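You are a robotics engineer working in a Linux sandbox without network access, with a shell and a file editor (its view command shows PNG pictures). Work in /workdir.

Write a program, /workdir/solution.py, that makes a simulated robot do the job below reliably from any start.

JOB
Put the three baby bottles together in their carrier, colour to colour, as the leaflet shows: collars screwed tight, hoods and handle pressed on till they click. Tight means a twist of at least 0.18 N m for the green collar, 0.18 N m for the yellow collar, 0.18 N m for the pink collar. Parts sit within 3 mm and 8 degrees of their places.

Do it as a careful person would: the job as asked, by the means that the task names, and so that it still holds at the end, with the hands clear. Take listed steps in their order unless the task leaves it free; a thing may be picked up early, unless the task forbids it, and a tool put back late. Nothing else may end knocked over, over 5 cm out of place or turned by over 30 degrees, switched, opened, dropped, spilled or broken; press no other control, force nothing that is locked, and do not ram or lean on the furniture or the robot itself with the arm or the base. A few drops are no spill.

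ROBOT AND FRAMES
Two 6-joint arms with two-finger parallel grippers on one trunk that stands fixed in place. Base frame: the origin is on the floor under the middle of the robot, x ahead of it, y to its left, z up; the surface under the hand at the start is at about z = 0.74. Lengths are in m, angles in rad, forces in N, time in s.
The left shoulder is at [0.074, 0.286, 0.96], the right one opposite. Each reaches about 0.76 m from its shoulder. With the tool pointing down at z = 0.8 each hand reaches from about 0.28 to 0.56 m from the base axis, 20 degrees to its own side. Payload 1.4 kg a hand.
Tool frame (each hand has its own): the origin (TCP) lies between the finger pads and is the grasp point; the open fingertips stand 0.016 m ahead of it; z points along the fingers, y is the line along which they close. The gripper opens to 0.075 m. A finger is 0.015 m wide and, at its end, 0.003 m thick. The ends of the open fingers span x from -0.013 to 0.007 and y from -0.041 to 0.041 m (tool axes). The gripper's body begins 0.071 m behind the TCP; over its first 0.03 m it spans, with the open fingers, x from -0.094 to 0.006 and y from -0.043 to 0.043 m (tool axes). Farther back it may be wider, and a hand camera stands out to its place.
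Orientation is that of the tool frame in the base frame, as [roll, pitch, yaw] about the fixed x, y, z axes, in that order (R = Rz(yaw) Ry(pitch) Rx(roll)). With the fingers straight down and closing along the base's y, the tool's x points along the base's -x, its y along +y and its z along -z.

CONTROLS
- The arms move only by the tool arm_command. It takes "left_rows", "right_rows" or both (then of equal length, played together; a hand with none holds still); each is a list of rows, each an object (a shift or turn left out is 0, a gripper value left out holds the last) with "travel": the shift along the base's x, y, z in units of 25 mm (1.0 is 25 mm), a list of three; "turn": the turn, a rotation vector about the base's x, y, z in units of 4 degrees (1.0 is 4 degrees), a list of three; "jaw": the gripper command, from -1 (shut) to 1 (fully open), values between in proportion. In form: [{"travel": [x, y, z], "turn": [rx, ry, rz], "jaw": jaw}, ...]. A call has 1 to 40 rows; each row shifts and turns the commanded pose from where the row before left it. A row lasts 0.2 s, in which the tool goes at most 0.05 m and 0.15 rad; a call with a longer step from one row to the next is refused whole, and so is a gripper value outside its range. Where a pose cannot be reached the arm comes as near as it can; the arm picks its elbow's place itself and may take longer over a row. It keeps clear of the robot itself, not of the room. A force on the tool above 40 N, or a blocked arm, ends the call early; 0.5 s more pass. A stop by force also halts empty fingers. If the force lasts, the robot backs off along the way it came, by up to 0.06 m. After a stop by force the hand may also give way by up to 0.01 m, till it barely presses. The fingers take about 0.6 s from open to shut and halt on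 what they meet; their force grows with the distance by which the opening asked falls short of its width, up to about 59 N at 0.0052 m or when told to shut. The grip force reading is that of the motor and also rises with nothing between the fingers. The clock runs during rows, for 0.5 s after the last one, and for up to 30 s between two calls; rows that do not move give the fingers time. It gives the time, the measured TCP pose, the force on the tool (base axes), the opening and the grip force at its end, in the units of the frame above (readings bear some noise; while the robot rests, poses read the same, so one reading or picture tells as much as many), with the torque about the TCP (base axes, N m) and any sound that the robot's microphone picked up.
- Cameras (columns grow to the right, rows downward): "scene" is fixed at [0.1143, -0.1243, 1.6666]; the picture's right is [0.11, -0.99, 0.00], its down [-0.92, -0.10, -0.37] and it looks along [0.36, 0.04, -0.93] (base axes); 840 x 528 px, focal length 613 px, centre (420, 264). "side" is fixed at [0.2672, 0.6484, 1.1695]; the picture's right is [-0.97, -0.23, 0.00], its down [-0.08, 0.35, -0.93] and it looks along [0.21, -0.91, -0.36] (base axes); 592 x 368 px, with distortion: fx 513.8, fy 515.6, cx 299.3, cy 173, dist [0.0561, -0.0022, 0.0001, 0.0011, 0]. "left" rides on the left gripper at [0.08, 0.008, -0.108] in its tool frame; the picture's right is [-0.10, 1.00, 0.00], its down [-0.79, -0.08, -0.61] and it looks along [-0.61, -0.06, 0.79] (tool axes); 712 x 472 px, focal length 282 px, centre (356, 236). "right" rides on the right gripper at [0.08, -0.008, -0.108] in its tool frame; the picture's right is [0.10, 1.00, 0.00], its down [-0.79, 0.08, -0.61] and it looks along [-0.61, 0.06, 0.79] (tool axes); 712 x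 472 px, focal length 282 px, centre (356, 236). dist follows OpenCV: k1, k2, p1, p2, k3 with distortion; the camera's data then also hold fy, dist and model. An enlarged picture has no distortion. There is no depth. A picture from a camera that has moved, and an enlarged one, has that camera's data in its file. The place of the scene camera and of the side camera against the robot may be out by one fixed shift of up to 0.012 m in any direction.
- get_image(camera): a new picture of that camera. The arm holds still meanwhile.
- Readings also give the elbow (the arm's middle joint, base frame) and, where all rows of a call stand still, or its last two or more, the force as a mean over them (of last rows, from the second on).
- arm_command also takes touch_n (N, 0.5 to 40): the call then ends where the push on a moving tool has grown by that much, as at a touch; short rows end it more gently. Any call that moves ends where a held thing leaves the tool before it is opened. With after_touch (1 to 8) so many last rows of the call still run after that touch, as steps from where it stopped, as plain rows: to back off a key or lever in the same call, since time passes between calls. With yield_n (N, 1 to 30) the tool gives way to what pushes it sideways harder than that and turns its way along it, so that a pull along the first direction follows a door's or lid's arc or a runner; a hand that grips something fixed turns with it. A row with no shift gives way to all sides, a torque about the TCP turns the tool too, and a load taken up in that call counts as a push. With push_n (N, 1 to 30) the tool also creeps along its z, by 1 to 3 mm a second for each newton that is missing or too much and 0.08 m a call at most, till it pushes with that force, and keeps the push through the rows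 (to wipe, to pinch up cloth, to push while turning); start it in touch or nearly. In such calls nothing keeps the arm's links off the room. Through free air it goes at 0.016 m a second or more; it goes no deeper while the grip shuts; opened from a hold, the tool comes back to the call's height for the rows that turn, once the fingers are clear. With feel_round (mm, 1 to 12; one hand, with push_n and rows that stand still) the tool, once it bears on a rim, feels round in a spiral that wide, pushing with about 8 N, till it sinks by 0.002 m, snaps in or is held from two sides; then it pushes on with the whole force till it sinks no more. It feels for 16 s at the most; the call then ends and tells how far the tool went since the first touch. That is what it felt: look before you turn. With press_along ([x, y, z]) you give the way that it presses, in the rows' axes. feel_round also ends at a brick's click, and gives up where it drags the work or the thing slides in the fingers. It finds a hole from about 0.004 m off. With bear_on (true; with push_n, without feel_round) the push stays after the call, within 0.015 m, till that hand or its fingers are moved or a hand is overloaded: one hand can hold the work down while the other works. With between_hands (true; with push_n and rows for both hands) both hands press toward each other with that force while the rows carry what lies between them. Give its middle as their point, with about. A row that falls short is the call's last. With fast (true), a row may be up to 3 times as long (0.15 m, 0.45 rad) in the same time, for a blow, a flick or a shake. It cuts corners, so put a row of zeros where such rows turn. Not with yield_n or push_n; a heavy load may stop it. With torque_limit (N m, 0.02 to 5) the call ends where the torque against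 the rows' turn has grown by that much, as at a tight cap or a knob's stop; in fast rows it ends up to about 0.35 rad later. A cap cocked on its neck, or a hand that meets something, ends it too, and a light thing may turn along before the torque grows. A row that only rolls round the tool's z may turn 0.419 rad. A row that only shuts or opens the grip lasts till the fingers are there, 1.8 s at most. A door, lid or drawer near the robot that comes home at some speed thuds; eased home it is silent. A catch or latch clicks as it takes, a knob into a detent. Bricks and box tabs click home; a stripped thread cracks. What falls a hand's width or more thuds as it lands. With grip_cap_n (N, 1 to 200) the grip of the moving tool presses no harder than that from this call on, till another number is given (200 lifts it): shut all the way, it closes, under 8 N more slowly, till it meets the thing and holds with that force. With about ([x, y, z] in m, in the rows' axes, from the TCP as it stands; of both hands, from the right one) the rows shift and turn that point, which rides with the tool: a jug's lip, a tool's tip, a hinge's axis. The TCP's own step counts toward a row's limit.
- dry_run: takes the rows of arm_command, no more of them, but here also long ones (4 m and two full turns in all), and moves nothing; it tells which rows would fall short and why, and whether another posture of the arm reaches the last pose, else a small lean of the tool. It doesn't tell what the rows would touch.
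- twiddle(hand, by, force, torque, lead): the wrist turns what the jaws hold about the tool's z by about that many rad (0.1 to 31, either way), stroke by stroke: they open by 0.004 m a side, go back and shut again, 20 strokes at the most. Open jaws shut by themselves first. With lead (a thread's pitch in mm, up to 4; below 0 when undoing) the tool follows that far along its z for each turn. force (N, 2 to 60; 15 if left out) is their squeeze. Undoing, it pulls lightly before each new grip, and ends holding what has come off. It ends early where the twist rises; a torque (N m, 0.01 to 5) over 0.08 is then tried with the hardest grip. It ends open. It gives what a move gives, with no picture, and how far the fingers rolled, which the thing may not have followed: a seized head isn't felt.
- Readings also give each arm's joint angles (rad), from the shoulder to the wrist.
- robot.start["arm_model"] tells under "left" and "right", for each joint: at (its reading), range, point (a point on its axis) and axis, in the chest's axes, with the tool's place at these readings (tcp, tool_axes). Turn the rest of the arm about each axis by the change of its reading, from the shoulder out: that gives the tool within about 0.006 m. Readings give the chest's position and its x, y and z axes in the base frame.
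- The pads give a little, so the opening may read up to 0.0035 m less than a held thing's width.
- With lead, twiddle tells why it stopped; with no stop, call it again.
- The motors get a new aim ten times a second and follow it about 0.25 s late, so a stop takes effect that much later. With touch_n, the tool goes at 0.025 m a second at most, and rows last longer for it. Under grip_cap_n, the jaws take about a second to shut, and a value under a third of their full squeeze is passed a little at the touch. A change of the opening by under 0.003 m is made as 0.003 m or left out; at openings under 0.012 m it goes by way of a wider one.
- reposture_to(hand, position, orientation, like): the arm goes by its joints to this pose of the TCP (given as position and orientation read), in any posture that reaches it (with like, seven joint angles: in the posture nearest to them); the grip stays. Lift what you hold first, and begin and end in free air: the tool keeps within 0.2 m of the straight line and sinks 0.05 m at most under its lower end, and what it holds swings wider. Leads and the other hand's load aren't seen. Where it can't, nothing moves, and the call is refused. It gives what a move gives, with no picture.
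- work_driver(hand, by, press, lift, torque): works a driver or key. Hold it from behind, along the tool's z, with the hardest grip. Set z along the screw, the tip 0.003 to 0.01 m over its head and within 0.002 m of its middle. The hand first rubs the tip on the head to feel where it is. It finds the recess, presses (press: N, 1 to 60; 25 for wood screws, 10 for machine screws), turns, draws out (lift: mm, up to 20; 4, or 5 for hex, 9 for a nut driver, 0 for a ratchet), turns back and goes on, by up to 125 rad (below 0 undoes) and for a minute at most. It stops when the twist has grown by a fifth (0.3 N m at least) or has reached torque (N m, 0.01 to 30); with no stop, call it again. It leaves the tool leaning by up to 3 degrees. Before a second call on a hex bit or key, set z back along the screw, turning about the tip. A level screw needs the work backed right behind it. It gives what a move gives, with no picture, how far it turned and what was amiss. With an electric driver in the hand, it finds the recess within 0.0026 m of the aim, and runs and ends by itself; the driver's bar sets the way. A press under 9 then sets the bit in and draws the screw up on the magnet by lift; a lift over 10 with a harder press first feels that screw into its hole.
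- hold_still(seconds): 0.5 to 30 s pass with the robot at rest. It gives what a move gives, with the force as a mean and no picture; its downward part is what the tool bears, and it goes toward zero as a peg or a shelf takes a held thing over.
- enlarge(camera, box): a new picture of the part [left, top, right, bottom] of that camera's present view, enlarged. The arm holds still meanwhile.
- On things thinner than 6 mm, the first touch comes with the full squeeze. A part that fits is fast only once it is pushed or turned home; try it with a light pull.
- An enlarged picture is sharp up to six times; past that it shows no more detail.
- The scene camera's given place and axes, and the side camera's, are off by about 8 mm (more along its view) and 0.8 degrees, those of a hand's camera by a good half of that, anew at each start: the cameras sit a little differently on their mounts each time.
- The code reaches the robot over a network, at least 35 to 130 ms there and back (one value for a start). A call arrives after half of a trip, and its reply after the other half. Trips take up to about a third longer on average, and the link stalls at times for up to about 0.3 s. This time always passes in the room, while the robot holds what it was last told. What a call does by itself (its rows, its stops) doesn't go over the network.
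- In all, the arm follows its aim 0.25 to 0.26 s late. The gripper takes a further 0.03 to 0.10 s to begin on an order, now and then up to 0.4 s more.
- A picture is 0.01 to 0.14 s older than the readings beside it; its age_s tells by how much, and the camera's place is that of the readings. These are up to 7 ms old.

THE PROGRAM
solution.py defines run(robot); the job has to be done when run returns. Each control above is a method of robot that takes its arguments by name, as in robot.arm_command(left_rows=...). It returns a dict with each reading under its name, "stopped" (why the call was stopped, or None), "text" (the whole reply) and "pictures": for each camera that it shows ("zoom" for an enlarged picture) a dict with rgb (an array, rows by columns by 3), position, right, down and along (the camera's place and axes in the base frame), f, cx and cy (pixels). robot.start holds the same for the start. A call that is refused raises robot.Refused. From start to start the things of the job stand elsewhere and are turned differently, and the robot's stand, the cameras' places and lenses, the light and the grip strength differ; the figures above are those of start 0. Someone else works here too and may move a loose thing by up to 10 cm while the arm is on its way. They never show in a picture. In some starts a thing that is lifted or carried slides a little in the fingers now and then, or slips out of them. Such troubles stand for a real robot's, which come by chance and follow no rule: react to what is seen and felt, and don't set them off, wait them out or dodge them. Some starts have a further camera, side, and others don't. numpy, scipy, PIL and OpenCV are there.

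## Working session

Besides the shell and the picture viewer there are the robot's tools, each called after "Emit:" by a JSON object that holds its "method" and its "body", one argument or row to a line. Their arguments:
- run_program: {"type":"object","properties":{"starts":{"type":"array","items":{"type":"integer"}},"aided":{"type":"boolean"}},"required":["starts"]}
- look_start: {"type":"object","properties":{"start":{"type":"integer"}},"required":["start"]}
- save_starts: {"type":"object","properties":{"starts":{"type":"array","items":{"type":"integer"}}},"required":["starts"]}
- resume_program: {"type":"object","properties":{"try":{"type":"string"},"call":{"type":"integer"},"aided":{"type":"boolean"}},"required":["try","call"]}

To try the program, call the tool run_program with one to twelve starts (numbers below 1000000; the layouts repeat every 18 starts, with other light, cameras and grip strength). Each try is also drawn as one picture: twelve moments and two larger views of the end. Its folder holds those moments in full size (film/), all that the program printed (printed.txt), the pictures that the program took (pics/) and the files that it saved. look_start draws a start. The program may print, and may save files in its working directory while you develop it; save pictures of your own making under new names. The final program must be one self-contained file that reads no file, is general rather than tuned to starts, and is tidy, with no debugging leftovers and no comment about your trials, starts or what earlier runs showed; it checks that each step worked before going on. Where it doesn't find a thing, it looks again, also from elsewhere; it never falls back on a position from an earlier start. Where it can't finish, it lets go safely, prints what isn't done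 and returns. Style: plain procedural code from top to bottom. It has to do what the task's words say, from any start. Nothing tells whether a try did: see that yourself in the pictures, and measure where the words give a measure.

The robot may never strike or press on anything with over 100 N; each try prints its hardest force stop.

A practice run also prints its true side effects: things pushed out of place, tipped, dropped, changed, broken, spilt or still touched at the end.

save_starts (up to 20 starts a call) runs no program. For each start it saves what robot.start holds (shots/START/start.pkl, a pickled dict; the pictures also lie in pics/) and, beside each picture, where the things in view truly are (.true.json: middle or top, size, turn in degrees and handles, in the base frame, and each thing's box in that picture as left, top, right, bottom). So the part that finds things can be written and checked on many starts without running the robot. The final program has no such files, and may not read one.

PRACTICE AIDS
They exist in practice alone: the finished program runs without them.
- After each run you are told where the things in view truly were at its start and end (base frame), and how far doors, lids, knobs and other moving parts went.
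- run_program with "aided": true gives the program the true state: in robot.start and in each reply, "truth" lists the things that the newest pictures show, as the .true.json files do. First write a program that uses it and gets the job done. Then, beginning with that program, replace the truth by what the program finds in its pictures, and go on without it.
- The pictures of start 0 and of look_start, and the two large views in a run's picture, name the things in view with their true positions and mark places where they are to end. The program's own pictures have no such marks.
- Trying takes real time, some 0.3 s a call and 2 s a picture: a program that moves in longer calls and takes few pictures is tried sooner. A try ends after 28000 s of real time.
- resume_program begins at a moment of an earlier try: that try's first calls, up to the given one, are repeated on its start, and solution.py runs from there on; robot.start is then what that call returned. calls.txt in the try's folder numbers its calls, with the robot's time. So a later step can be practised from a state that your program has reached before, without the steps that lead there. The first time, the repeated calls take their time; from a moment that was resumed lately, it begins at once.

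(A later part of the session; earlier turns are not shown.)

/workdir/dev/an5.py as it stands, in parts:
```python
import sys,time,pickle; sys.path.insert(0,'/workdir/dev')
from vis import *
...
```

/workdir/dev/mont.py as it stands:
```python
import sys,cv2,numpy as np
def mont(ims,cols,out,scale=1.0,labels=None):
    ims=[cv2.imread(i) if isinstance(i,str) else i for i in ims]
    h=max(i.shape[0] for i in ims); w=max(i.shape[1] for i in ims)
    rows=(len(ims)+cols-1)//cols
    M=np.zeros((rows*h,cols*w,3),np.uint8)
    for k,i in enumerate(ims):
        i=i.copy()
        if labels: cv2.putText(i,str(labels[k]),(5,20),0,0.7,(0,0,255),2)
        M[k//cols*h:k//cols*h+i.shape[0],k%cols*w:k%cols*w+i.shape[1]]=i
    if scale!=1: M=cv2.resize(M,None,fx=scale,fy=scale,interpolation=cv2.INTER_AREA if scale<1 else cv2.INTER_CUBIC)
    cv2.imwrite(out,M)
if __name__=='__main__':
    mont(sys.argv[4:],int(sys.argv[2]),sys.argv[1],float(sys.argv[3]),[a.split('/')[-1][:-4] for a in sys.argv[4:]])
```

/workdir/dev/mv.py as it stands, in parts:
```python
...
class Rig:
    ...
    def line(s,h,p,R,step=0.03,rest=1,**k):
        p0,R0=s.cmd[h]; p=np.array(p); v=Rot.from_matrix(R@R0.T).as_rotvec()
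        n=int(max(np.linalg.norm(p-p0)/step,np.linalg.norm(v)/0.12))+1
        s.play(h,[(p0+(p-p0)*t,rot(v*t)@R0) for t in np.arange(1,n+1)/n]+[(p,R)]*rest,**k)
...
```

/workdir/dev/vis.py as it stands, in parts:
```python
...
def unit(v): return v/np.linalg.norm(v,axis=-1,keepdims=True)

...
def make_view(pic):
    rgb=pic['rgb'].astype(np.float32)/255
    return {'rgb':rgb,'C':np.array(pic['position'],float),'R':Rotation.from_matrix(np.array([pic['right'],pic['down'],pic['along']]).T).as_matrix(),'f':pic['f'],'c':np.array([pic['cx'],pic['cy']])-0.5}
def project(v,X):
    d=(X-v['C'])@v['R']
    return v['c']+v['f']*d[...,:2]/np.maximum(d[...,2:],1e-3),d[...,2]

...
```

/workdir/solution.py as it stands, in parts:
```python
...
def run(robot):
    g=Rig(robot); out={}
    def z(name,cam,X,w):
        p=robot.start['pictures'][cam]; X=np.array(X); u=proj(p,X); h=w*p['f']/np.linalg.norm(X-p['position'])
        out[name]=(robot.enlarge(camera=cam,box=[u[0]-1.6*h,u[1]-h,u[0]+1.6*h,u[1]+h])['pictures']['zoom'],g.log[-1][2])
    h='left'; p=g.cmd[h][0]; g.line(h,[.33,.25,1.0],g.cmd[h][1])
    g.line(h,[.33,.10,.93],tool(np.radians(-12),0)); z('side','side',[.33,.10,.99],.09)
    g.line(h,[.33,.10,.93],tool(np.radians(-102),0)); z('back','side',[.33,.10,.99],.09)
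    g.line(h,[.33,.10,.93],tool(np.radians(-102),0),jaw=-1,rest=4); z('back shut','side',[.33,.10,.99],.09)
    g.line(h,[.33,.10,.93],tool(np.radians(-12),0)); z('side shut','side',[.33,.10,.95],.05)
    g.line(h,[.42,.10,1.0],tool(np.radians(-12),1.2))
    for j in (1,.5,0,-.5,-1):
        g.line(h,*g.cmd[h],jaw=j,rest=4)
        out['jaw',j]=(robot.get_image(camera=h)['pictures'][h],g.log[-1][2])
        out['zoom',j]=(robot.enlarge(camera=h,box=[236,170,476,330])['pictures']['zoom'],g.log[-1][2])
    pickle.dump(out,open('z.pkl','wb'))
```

View /workdir/view/a.png

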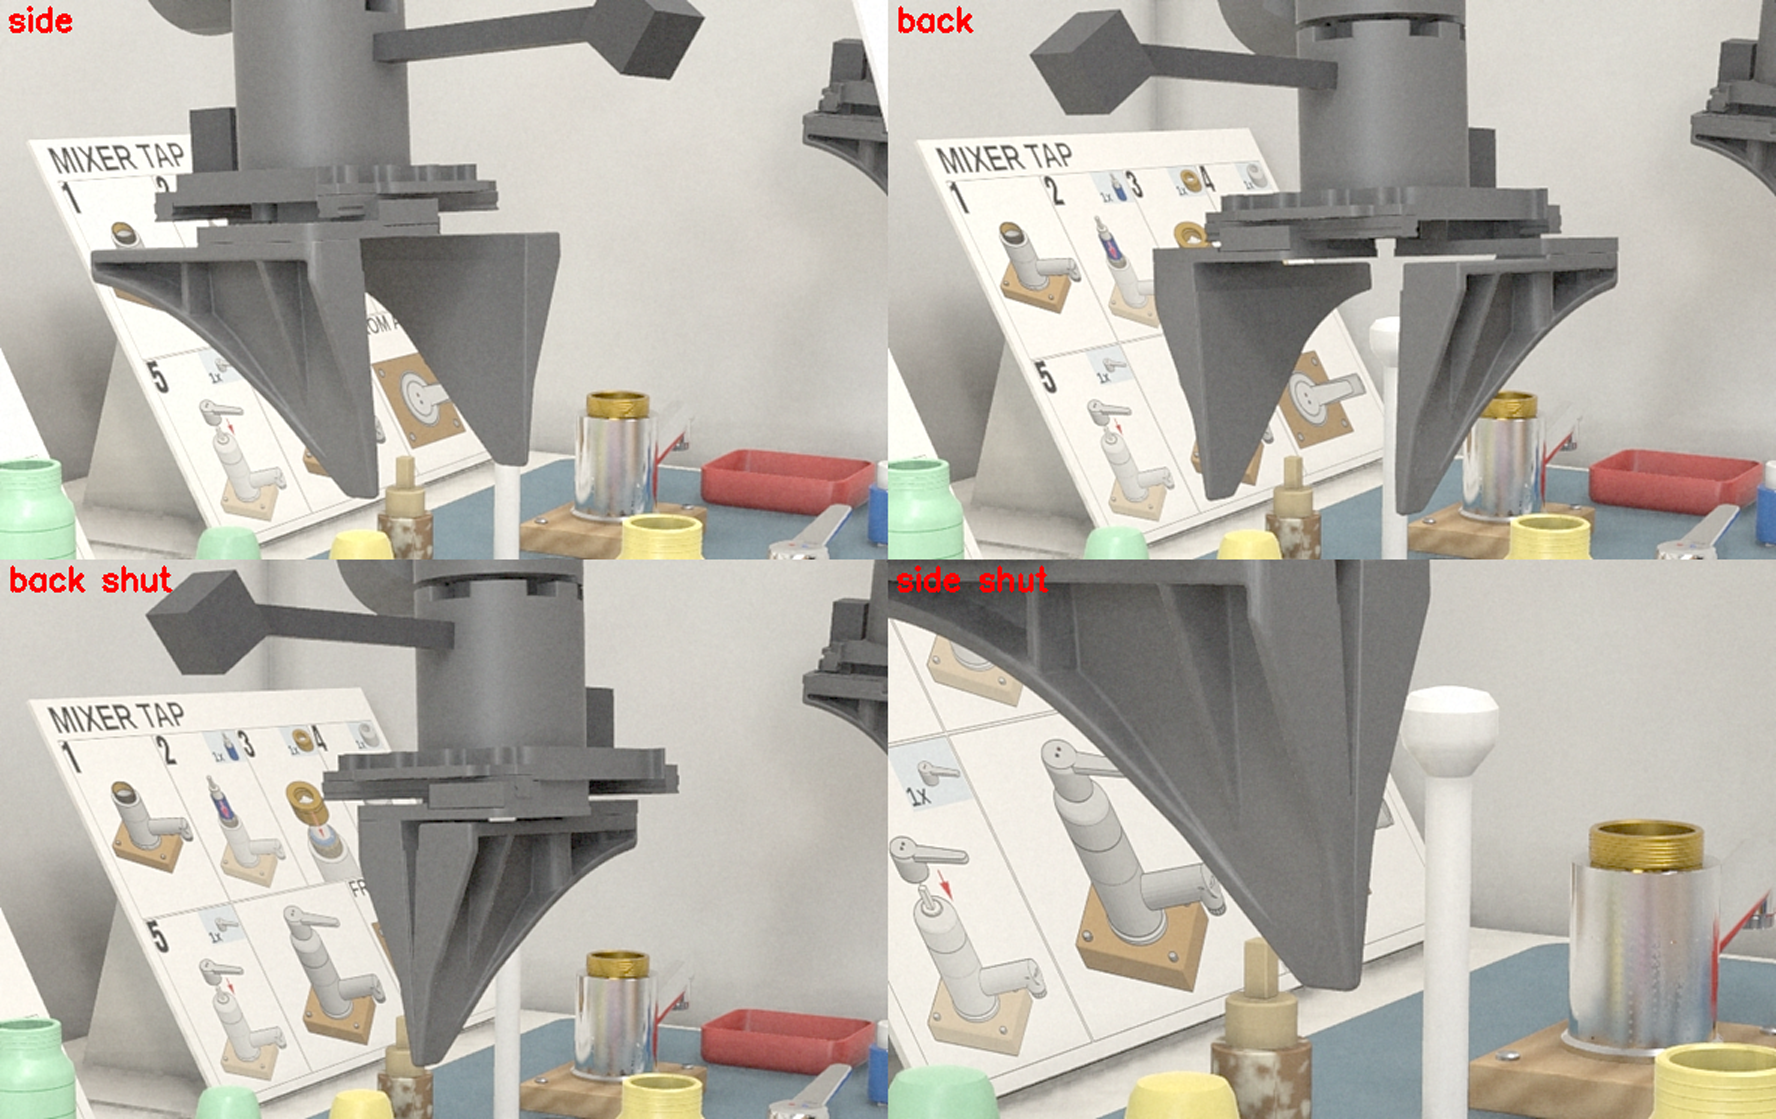

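View /workdir/view/b.png

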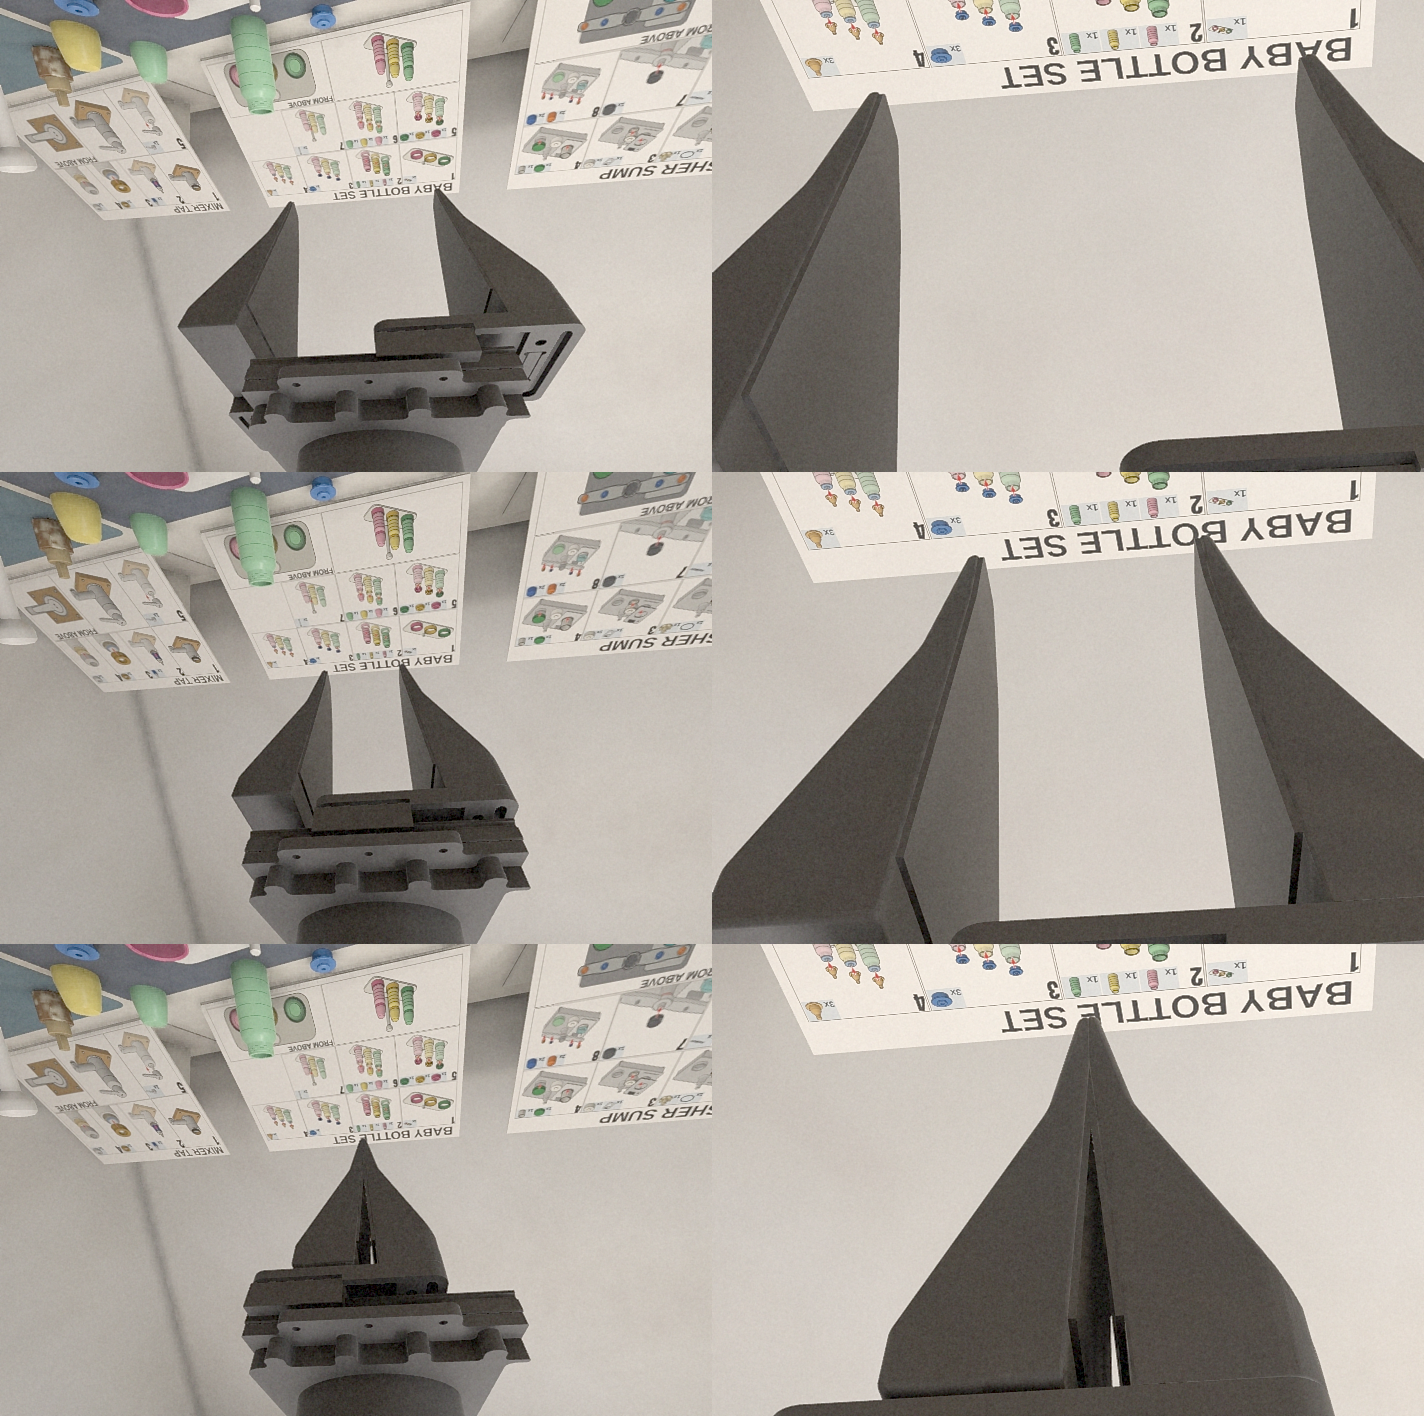

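```bash
cd /workdir; cat > dev/an6.py <<'E'
import sys,pickle; sys.path.insert(0,'/workdir/dev')
from vis import *
from mont import *
np.set_printoptions(precision=1,suppress=True)
o=pickle.load(open('runs/006_start9/z.pkl','rb'))
def tv(k):
    p,r=o[k]; v=make_view(p); pt=np.array(r['left_position']);Rt=Rotation.from_euler('xyz',r['left_orientation']).as_matrix()
    v['C']=(v['C']-pt)@Rt; v['R']=Rt.T@v['R']; return v,r['left_width']
def tri(obs):
    A=np.zeros((3,3));b=np.zeros(3);L=[]
    for k,sg,u in obs:
        v,w=tv(k); d=unit(v['R']@np.r_[(np.array(u)-v['c'])/v['f'],1]); C=v['C']-[0,sg*w/2,0]
        M=np.eye(3)-np.outer(d,d);A+=M;b+=M@C;L.append((M,C))
    x=np.linalg.solve(A,b); return x*1e3,[round(np.linalg.norm(M@(x-C))*1e3,2) for M,C in L]
Z=lambda j:('zoom',j); J=lambda j:('jaw',j)
print(tv(Z(1))[0]['C'],tv(Z(1))[0]['R'])
print('tip outer L',tri([(Z(1),-1,(157,97)),(Z(0),-1,(259,86)),(Z(-1),-1,(368,74))]))
print('tip outer R',tri([(Z(1),1,(605,57)),(Z(0),1,(501,65)),(Z(-1),1,(389,72))]))
print('knee L',tri([(Z(1),-1,(95,183)),(Z(0),-1,(211,178)),(Z(-1),-1,(336,168))]))
print('knee R',tri([(Z(1),1,(675,134)),(Z(0),1,(556,150)),(Z(-1),1,(421,162))]))
print('corner L',tri([(J(1),-1,(188,308)),(Z(0),-1,(11,397)),(Z(-1),-1,(178,390))]))
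print('base L',tri([(J(1),-1,(179,326)),(J(0),-1,(232,323)),(J(-1),-1,(292,317))]))
print('base R',tri([(J(1),1,(585,328)),(J(0),1,(518,334)),(J(-1),1,(448,341))]))
print('inner bend L',tri([(Z(1),-1,(186,140)),(Z(0),-1,(283,132))]))
print('inner bend R',tri([(Z(1),1,(584,103)),(Z(0),1,(483,112))]))
print('pad L',tri([(Z(1),-1,(33,397)),(Z(0),-1,(189,387)),(Z(-1),-1,(362,376))]))
ims=[]
for k in('side','back','side shut'):
    v,w=tv(k); 
    im=(255*v['rgb'][:,:,::-1]**.6).astype(np.uint8); im=cv2.resize(im,None,fx=2,fy=2)
    a=np.arange(-130,130,.25);b=np.arange(-170,40,.25)
    for y in ([0.008] if k!='side shut' else [0.0]):
        X=np.stack(np.broadcast_arrays(a[None]*1e-3,y,b[:,None]*1e-3),-1); m=project(v,X)[0].astype(np.float32)
        im=cv2.remap((255*v['rgb'][:,:,::-1]**.6).astype(np.uint8),m[...,0],m[...,1],cv2.INTER_CUBIC)
        for t in range(-130,130,10): cv2.line(im,((t+130)*4,0),((t+130)*4,999),(0,200,0),1); cv2.putText(im,str(t),((t+130)*4,10),0,.35,(0,0,255))
        for t in range(-170,40,10): cv2.line(im,(0,(t+170)*4),(1999,(t+170)*4),(0,200,0),1); cv2.putText(im,str(t),(0,(t+170)*4),0,.35,(0,0,255))
    print(k,v['C'])
    ims.append(im)
mont([ims[0],ims[2]],1,'view/a.png')
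E
python3 dev/an6.py
```

```text
[ 0.1  0.  -0.1] [[-0.1 -0.8 -0.6]
 [ 1.  -0.1 -0.1]
 [ 0.  -0.6  0.8]]
tip outer L (array([ 8.8,  3. , 20.4]), [np.float64(0.52), np.float64(0.22), np.float64(0.65)])
tip outer R (array([ 8.3,  6.9, 21.5]), [np.float64(0.39), np.float64(0.43), np.float64(0.58)])
knee L (array([ 7.5, -2.3, -3.9]), [np.float64(0.35), np.float64(0.42), np.float64(0.11)])
knee R (array([ 8.8, 10.9, -5.5]), [np.float64(0.73), np.float64(0.79), np.float64(0.37)])
corner L (array([  8. , -19.6, -45.4]), [np.float64(0.23), np.float64(0.38), np.float64(0.17)])
base L (array([  7.6, -19.7, -52. ]), [np.float64(0.42), np.float64(0.6), np.float64(0.75)])
base R (array([  7.5,  26.9, -61.6]), [np.float64(0.61), np.float64(0.25), np.float64(0.51)])
inner bend L (array([-3.8,  5. , 24.2]), [np.float64(0.01), np.float64(0.01)])
inner bend R (array([-2.7,  4.4, 23.9]), [np.float64(0.08), np.float64(0.08)])
pad L (array([  8.8,   1.5, -46. ]), [np.float64(0.22), np.float64(0.37), np.float64(0.3)])
side [ 0.4  0.5 -0.1]
back [ 0.5 -0.4 -0.1]
side shut [ 0.4  0.5 -0.1]
```

View /workdir/view/a.png

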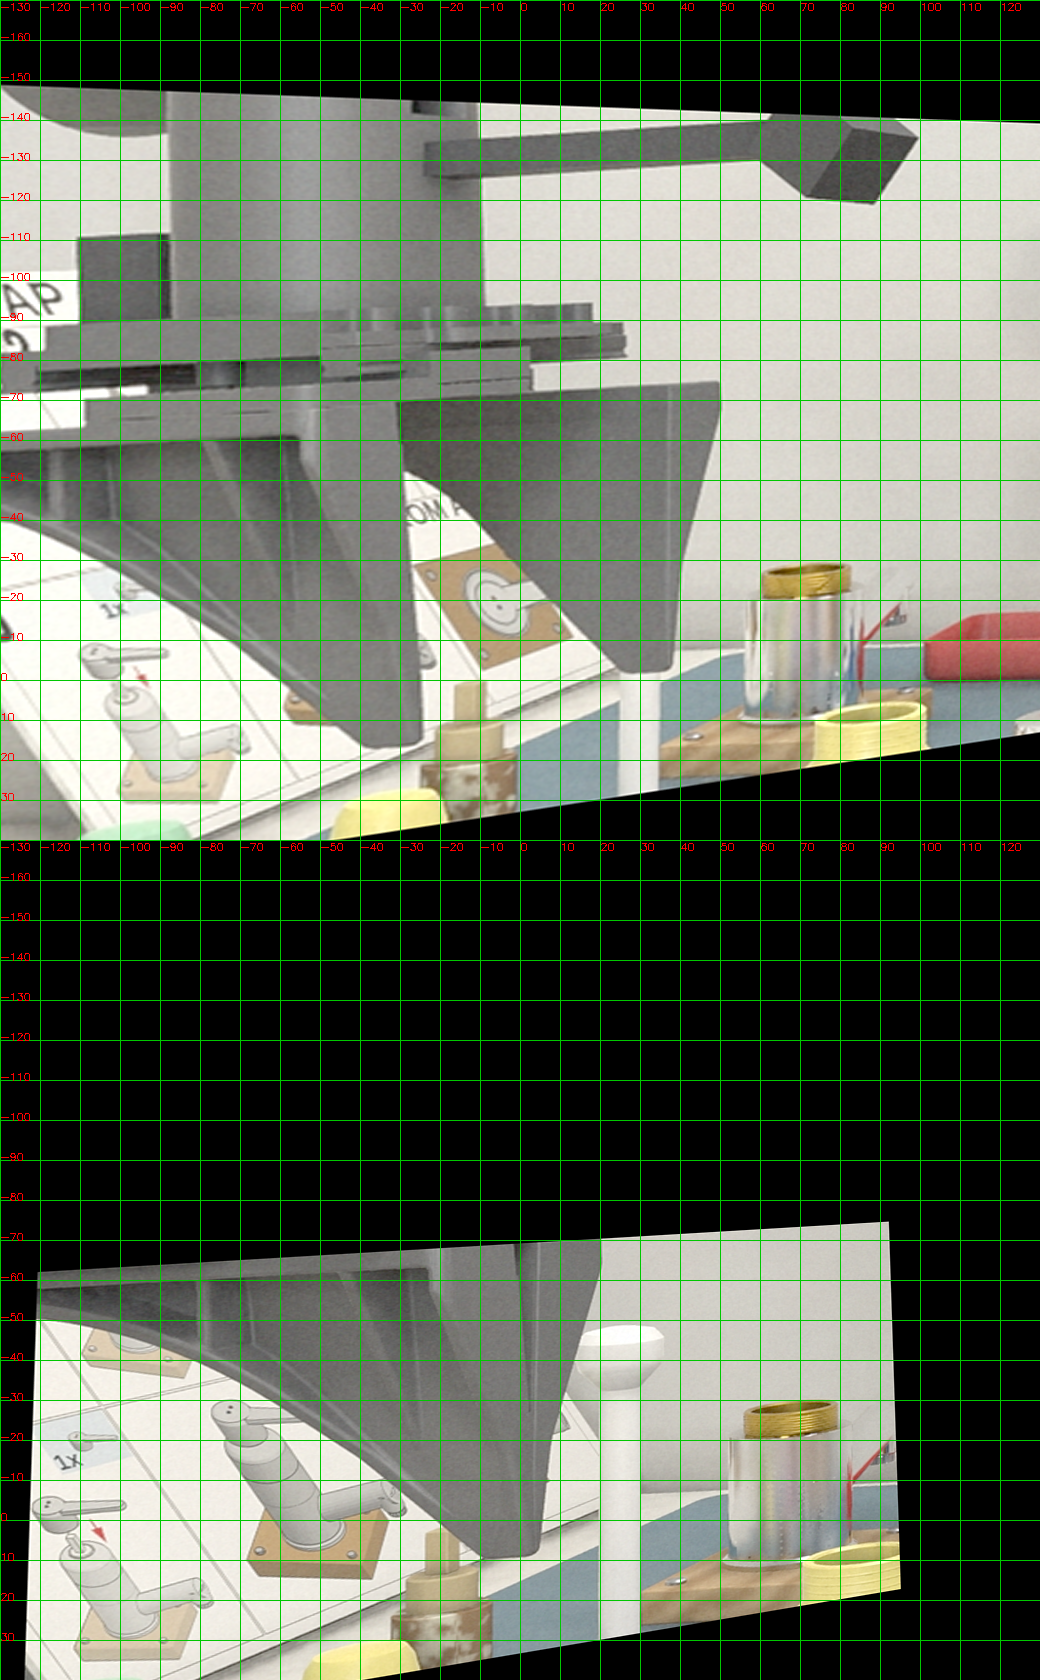

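```bash
cd /workdir; ls; ls dev runs; cat dev/kin.py dev/mv.py; cat dev/vis.py
```

```text
dev
pics
runs
shots
solution.py
start0
view
dev:
__pycache__
an1.py
an2.py
an3.py
an4.py
an5.py
an6.py
kin.py
mont.py
mv.py
rect.py
vis.py

runs:
002_start2
003_start2
004_start8
005_start17
005_start2
006_start9
import numpy as np, pickle
from scipy.spatial.transform import Rotation as Rot
def rot(v):
    v=np.asarray(v,float); a=np.linalg.norm(v)
    if a<1e-12: return np.eye(3)
    k=v/a; K=np.array([[0,-k[2],k[1]],[k[2],0,-k[0]],[-k[1],k[0],0]])
    return np.eye(3)+np.sin(a)*K+(1-np.cos(a))*K@K
IDX=[0,1,3,4,5,6]
class Arm:
    def __init__(s,start,h):
        m=start['arm_model'][h]; c=np.array(start['chest position'])
        s.at=np.array(m['at'])[IDX]; s.rng=np.array(m['range'])[IDX]
        s.pt=np.array(m['point'])[IDX]+c; s.ax=np.array(m['axis'])[IDX]; s.ax/=np.linalg.norm(s.ax,axis=1)[:,None]
        s.tcp=np.array(m['tcp'])+c; s.R=np.array(m['tool_axes']).T
    def fk(s,q):
        R=np.eye(3); t=np.zeros(3); P=[];A=[]
        for i in range(6):
            P.append(R@s.pt[i]+t); A.append(R@s.ax[i])
            Ri=rot(s.ax[i]*(q[i]-s.at[i])); t=t+R@(s.pt[i]-Ri@s.pt[i]); R=R@Ri
        return R@s.tcp+t,R@s.R,np.array(P),np.array(A)
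    def ik(s,p,R,q=None,it=60,marg=0.03):
        q=np.array(s.at if q is None else q)
        for _ in range(it):
            p0,R0,P,A=s.fk(q)
            e=np.r_[p-p0,0.2*Rot.from_matrix(R@R0.T).as_rotvec()]
            if np.linalg.norm(e)<2e-4: return q,True
            J=np.r_[np.cross(A,p0-P).T,0.2*A.T]
            d=np.linalg.solve(J.T@J+1e-4*np.eye(6),J.T@e)
            d*=min(1,0.4/np.abs(d).max())
            q=np.clip(q+d,s.rng[:,0]+marg,s.rng[:,1]-marg)
        return q,False
def tool(yaw,tilt):
    return rot([0,0,yaw])@rot([0,-tilt,0])@np.diag([-1.,1,-1])
if __name__=='__main__':
    st=pickle.load(open('shots/0/start.pkl','rb'))
    a=Arm(st,'right')
    for q in ([0,0,1.57,0,1.57,0],[0,0,0.035,0,1.57,0],[0,1.57,0.035,0,1.57,0],[0,1.57,.24,0,1.57,0]):
        p,R,P,A=a.fk(np.array(q)); print(q,p.round(4),R.round(2).tolist(),P.round(4).tolist())
    b=Arm(st,'left')
    for q in ([0,0,1.57,0,1.57,0],[.3,0,1.57,0,1.8,0.3]):
      for c in (a,b):
        p,R,P,A=c.fk(np.array(q)); print(q,p.round(4),R.round(2).tolist(),A.round(2).tolist())
    for z in (0.755,0.8,0.86,0.92,0.96):
      print('z',z)
      for tilt in (0,10,20,30,40,50,60,75,90):
        row=[]
        for yaw in (0,20,40,60,90,110):
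            ok=[];q=np.array([0,.6,1.2,1,1.57,0])
            for r in np.arange(0.2,0.85,0.01):
                q1,o=a.ik(np.array([0.06+r,-0.3,z]),tool(np.radians(yaw),np.radians(tilt)),q,25)
                if o: ok.append(r);q=q1
                elif ok: break
            row.append(f'{min(ok):.2f}-{max(ok):.2f}' if ok else '    -    ')
        print('  tilt',tilt,row)
import numpy as np, pickle, sys
sys.path.insert(0,'/workdir/dev')
from kin import *
class Rig:
    def __init__(s,robot,model=None):
        s.robot=robot; s.r=robot.start; s.log=[]
        s.arm={h:Arm(robot.start,h) for h in ('left','right')}
        s.cmd={h:s.pose(h) for h in s.arm}
    def pose(s,h): return np.array(s.r[h+'_position']),Rot.from_euler('xyz',s.r[h+'_orientation']).as_matrix()
    def q(s,h): return np.array(s.r[h+'_joint angles'])[IDX]
    def play(s,h,poses,jaw=None,**k):
        rows=[];p0,R0=s.cmd[h]
        for p,R in poses:
            row={'travel':((p-p0)/0.025).tolist(),'turn':(Rot.from_matrix(R@R0.T).as_rotvec()/np.radians(4)).tolist()}
            if jaw is not None: row['jaw']=jaw
            rows.append(row);p0,R0=p,R
        for i in range(0,len(rows),40):
            s.r=s.robot.arm_command(**{h+'_rows':rows[i:i+40]},**k)
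            if s.r['stopped']: print('STOP',s.r['stopped'])
        s.cmd[h]=(p0,R0)
        s.log.append((h,s.cmd[h],{k:v for k,v in s.r.items() if k not in('pictures','truth')}))
    def line(s,h,p,R,step=0.03,rest=1,**k):
        p0,R0=s.cmd[h]; p=np.array(p); v=Rot.from_matrix(R@R0.T).as_rotvec()
        n=int(max(np.linalg.norm(p-p0)/step,np.linalg.norm(v)/0.12))+1
        s.play(h,[(p0+(p-p0)*t,rot(v*t)@R0) for t in np.arange(1,n+1)/n]+[(p,R)]*rest,**k)
def radial(h,p): return np.arctan2(p[1]-(0.3 if h=='left' else -0.3),p[0]-0.06)
import numpy as np, cv2
from scipy.spatial.transform import Rotation
TABLE=0.74
UP=np.array([0.,0,1])
def rot(v): return Rotation.from_rotvec(v).as_matrix()
def rotvec(R): return Rotation.from_matrix(R).as_rotvec()
def unit(v): return v/np.linalg.norm(v,axis=-1,keepdims=True)

PROFILE={
 'bottle':[(0,0),(21,0),(23.2,1),(24,3),(24,86),(23.3,90),(21.5,94),(18.5,97.5),(17.3,100),(17.3,111.5),(16.8,112),(14,112)],
 'vent':[(0,0),(13.6,0),(13.6,12),(17,12),(17,13.5),(8.3,13.5),(8.3,16.3),(7.5,17),(3,17)],
 'teat':[(0,0),(17,0),(17,2.5),(11.6,2.5),(11.5,8),(10.5,15),(5,25),(4.9,28),(5.4,31),(4.8,34),(0,36)],
 'collar':[(0,0),(22.2,0),(22.2,10),(19.8,10),(19.8,17.4),(19.2,18),(12,18)],
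 'hood':[(0,0),(22.4,0),(22.4,12),(16.7,40),(14.4,44.7),(0,44.7)],
 'handle':[(0,0),(15,0),(15,2),(8.8,18),(7,18),(7,150),(15,161),(15,170),(11.5,175),(0,175)],
 'ring':[(0,0),(27.5,0),(27.5,20.5),(27,21),(24.6,21)],
 'peg':[(0,0),(5,0),(5,17),(4,18),(0,18)],
}
def make_shape(profile):
    P=np.array(profile,float)*1e-3
    d=np.diff(P,axis=0); N=unit(np.c_[d[:,1],-d[:,0]])
    if P[-1,0]>0: N=np.r_[N,[[-1.,0]]]
    zs=np.linspace(0,P[:,1].max(),400)
    side=np.flatnonzero(d[:,1]>0)
    rs=np.zeros_like(zs)
    for i in side:
        m=(zs>=P[i,1])&(zs<=P[i+1,1]); rs[m]=np.maximum(rs[m],np.interp(zs[m],P[i:i+2,1],P[i:i+2,0]))
    return {'P':P,'N':N,'zs':zs,'rs':rs,'height':P[:,1].max(),'radius':P[:,0].max()}
SHAPE={k:make_shape(v) for k,v in PROFILE.items()}

def pierces(shape,p,a,X,C,margin=0.0,behind=False):
    """Which sight lines from the points X to the camera C pass through the part."""
    d=unit(C-X)*(-1 if behind else 1); o=X-p
    oz,dz=o@a,d@a
    oh,dh=o-np.outer(oz,a),d-np.outer(dz,a)
    A=np.maximum((dh*dh).sum(1),1e-9); B=(oh*dh).sum(1); Cc=(oh*oh).sum(1)
    disc=B*B-A*(Cc-(shape['radius']+max(margin,0))**2)
    s=np.sqrt(np.maximum(disc,0)); t0,t1=(-B-s)/A,(-B+s)/A
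    dz=np.where(abs(dz)<1e-6,1e-6,dz)
    ta,tb=-oz/dz,(shape['height']-oz)/dz
    t0=np.maximum(np.maximum(t0,np.minimum(ta,tb)),0.0005); t1=np.minimum(t1,np.maximum(ta,tb))
    if not behind: t1=np.minimum(t1,np.linalg.norm(C-X,axis=1))
    hit=np.zeros(len(X),bool); k=np.flatnonzero((disc>0)&(t1>t0))
    if len(k):
        t=t0[k,None]+(t1-t0)[k,None]*np.linspace(0.01,0.99,40)
        rho=np.sqrt(np.maximum(A[k,None]*t*t+2*B[k,None]*t+Cc[k,None],0))
        hit[k]=(rho<np.interp(oz[k,None]+t*dz[k,None],shape['zs'],shape['rs'])+margin).any(1)
    return hit

def outline(shape,p,a,C,gap=0.002):
    """Points on a part's visible outline, with a direction along it and one out of the part; kind 0 outline,1 hole"""
    v=C-p; H=v@a; ex=v-H*a; D=np.linalg.norm(ex)
    ex=ex/D if D>1e-6 else unit(np.cross(a,[0.3,0.5,0.7])); D=max(D,1e-6)
    ey=np.cross(a,ex); P,N=shape['P'],shape['N']
    X,T,O,K=[],[],[],[]
    for i in range(1,len(N)):
        r,z=P[i]
        ph=np.linspace(0,2*np.pi,max(12,int(2*np.pi*r/gap)),endpoint=False)
        hole=i==len(P)-1
        if N[i-1,0]*N[i,1]-N[i-1,1]*N[i,0]<=0: continue
        f0=N[i-1,0]*(D*np.cos(ph)-r)+N[i-1,1]*(H-z)>0; f1=N[i,0]*(D*np.cos(ph)-r)+N[i,1]*(H-z)>0
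        ph=ph[f0 if hole else f0!=f1]
        e=np.outer(np.cos(ph),ex)+np.outer(np.sin(ph),ey); n=N[i-1]+N[i]
        X.append(p+z*a+r*e); T.append(np.cross(a,e)); O.append(-e if hole else n[0]*e+n[1]*a); K.append(np.full(len(ph),int(hole)))
    for i in range(len(P)-1):
        if abs(N[i,0])<1e-6: continue
        c=(N[i,0]*P[i,0]-N[i,1]*(H-P[i,1]))/(N[i,0]*D)
        if abs(c)>=1: continue
        n=int(np.linalg.norm(P[i+1]-P[i])/gap+0.5)
        s=P[i]+np.outer((np.arange(n)+0.5)/max(n,1),P[i+1]-P[i])
        for sg in(-1,1):
            e=c*ex+sg*np.sqrt(1-c*c)*ey
            X.append(p+np.outer(s[:,1],a)+np.outer(s[:,0],e)); d=P[i+1]-P[i]
            T.append(np.tile(unit(d[0]*e+d[1]*a),(n,1))); O.append(np.tile(N[i,0]*e+N[i,1]*a,(n,1))); K.append(np.zeros(n,int))
    X,T,O,K=np.concatenate(X),np.concatenate(T),np.concatenate(O),np.concatenate(K)
    keep=~pierces(shape,p,a,X,C,-0.0002)&((K==1)|~pierces(shape,p,a,X+0.0006*unit(O),C,-0.0002,True))
    return X[keep],T[keep],O[keep],K[keep]

def make_view(pic):
    rgb=pic['rgb'].astype(np.float32)/255
    return {'rgb':rgb,'C':np.array(pic['position'],float),'R':Rotation.from_matrix(np.array([pic['right'],pic['down'],pic['along']]).T).as_matrix(),'f':pic['f'],'c':np.array([pic['cx'],pic['cy']])-0.5}
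def project(v,X):
    d=(X-v['C'])@v['R']
    return v['c']+v['f']*d[...,:2]/np.maximum(d[...,2:],1e-3),d[...,2]

HUE={'green':(135,30),'yellow':(50,13),'pink':(340,22),'blue':(213,16),'amber':(34,10)}
def belongs(rgb,colour):
    hsv=cv2.cvtColor(np.ascontiguousarray(rgb,np.float32),cv2.COLOR_RGB2HSV); h,s,val=hsv[...,0],hsv[...,1],hsv[...,2]
    if colour=='white': return np.clip((0.3-s)/0.1,0,1)*np.clip((val-0.3)/0.15,0,1)
    mid,w=HUE[colour]; dh=abs((h-mid+180)%360-180)
    s0={'green':.14,'yellow':.3,'pink':.13,'blue':.42,'amber':.33}[colour]
    return np.clip((1.4*w-dh)/(0.5*w),0,1)*np.clip((s-s0)/0.1,0,1)*np.clip((val-0.1)/0.1,0,1)

def pieces(b):
    return [(SHAPE[k],c,b['p']+b['R']@o,b['R'][:,2]) for k,c,o in b['parts']]

def find_edges(v,X,T,O,K,colour,reach):
    u,z=project(v,X); t=unit(project(v,X+1e-4*T)[0]-u); n=np.c_[t[:,1],-t[:,0]]
    n*=np.where(((project(v,X+1e-4*O)[0]-u)*n).sum(1)<0,-1,1)[:,None]
    h,w=v['rgb'].shape[:2]
    L=int(reach)+4; s=np.arange(-L,L+1.)
    G=(u[:,None,None]+s[None,:,None,None]*n[:,None,None]+np.array([-1.,0,1])[None,None,:,None]*t[:,None,None]).astype(np.float32)
    line=cv2.remap(v['rgb'],G[...,0].reshape(len(u),-1),G[...,1].reshape(len(u),-1),cv2.INTER_LINEAR,borderMode=cv2.BORDER_REPLICATE).reshape(len(u),len(s),3,3).mean(2)
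    m=belongs(line,colour)
    g=np.linalg.norm(line[:,2:]-line[:,:-2],axis=2)
    mid=g[:,3:-3]; peak=(mid>=g[:,2:-4])&(mid>g[:,4:-2])
    inner=np.maximum(m[:,2:-6],m[:,1:-7]); outer=np.minimum(m[:,6:-2],m[:,7:-1])
    off=s[4:-4]
    score=peak*np.minimum(mid/0.12,1)*(0.1+inner)*np.where(K[:,None]==1,1,1-0.7*outer)*np.exp(-0.5*(off/(0.8*reach))**2)*(0.7+0.3*np.minimum(mid/0.4,1))
    j=score.argmax(1); i=np.arange(len(u))
    a,b,c=g[i,j+2],g[i,j+3],g[i,j+4]
    d=off[j]+np.clip(0.5*(a-c)/np.minimum(a-2*b+c,-1e-6),-.5,.5)
    seen=(z>0.02)&(u[:,0]>2)&(u[:,0]<w-3)&(u[:,1]>2)&(u[:,1]<h-3)
    return u,n,d,seen*(score[i,j]>0.15)*np.minimum(score[i,j]*1.5,1),seen

def fit(v,bodies,cam_sigma,reaches=(12,8,5,3,3),hidden=None):
    """refine camera and bodies. body['sigma']: 6 (shift, turn) in world axes"""
    C0,R0=v['C'].copy(),v['R'].copy(); start=[(b['p'].copy(),b['R'].copy()) for b in bodies]
    n=6+6*len(bodies)
    W=1/np.maximum(np.concatenate([cam_sigma]+[b['sigma'] for b in bodies]),1e-6)**2
    for reach in reaches:
        obs=[]
        every=[(k,)+pc for k,b in enumerate(bodies) for pc in pieces(b)]
        for j,(k,shape,colour,p,a) in enumerate(every):
            z=(p+a*shape['height']/2-v['C'])@v['R'][:,2]
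            if z<0.02: continue
            X,T,O,K=outline(shape,p,a,v['C'],max(0.0012,3*z/v['f']))
            keep=np.ones(len(X),bool)
            for i,(_,s2,_,p2,a2) in enumerate(every):
                if i!=j: keep&=~pierces(s2,p2,a2,X,v['C'],0.0003)
            if hidden: keep&=~hidden(v,X)
            if keep.sum()<3: continue
            X=X[keep]
            u,nn,d,w,seen=find_edges(v,X,T[keep],O[keep],K[keep],colour,reach)
            obs.append((k,(X[seen]-bodies[k]['p'])@bodies[k]['R'],nn[seen],((u*nn).sum(1)+d)[seen],w[seen],u[seen],d[seen]))
        for it in range(4):
            err=np.concatenate([v['C']-C0,rotvec(v['R']@R0.T)]+[np.r_[b['p']-s[0],rotvec(b['R']@s[1].T)] for b,s in zip(bodies,start)])
            Hs=np.diag(W); g=-W*err; res=[]
            scale=max(0.7,reach*(0.5,0.35,0.25,0.2)[it])
            for k,L,nn,goal,w,_,_ in obs:
                b=bodies[k]; X=b['p']+L@b['R'].T; u,z=project(v,X)
                r=goal-(u*nn).sum(1); res.append(r)
                G=np.c_[nn*v['f'],-((u-v['c'])*nn).sum(1)]/z[:,None]@v['R'].T
                J=np.c_[-G,-np.cross(X-v['C'],G),G,np.cross(X-b['p'],G)]
                ww=w/(1+(r/scale)**2)**2/(2*scale)**2
                ix=np.r_[0:6,6+6*k:12+6*k]
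                Hs[np.ix_(ix,ix)]+=J.T@(J*ww[:,None]); g[ix]+=J.T@(ww*r)
            x=np.linalg.solve(Hs,g)
            v['C']=v['C']+x[:3]; v['R']=rot(x[3:6])@v['R']
            for k,b in enumerate(bodies):
                b['p']=b['p']+x[6+6*k:9+6*k]; b['R']=rot(x[9+6*k:12+6*k])@b['R']
    for b in bodies: b['seen']=b['good']=0
    v['obs']=obs; v['res']=res
    for (k,L,nn,goal,w,_,_),r in zip(obs,res):
        bodies[k]['seen']+=len(r); bodies[k]['good']+=int(((abs(r)<1.2)&(w>0.3)).sum())
    return np.linalg.inv(Hs)

def draw(v,bodies,s=2):
    im=cv2.resize((v['rgb'][:,:,::-1]*255).astype(np.uint8),None,fx=s,fy=s,interpolation=cv2.INTER_CUBIC)
    for (k,L,nn,goal,w,_,_),r in zip(v['obs'],v['res']):
        u=project(v,bodies[k]['p']+L@bodies[k]['R'].T)[0]
        for a,rr,ww in zip(u,r,w):
            cv2.circle(im,tuple(int(round(((t+.5)*s-.5)*8)) for t in a),8,(0,0,255) if abs(rr)<1.2 and ww>.3 else (255,255,0),-1,cv2.LINE_AA,3)
    return im

RING_X,RING_Y,PLATE,PEG_Y=0.076,-0.0198,0.006,0.0352
def from_truth(truth):
    B=[]
    for t in truth:
        w=t['name'].split(); kind={'carrier':'carrier','bottle':'bottle','insert':'vent','teat':'teat','collar':'collar','hood':'hood'}[w[-1]]
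        p=np.array([t['centre'][0],t['centre'][1],t['foot_top_z'][0]],float)
        if kind=='carrier':
            parts=[('ring',c,np.array([x*RING_X,RING_Y,PLATE])) for c,x in (('green',-1),('yellow',0),('pink',1))]
            B.append({'kind':kind,'p':p,'R':rot([0,0,np.radians(t['yaw'])]),'parts':parts})
        else:
            c={'vent':'blue','teat':'amber'}.get(kind,w[0])
            B.append({'kind':kind,'colour':c,'p':p,'R':np.eye(3),'parts':[(kind,c,np.zeros(3))]})
    return B
```

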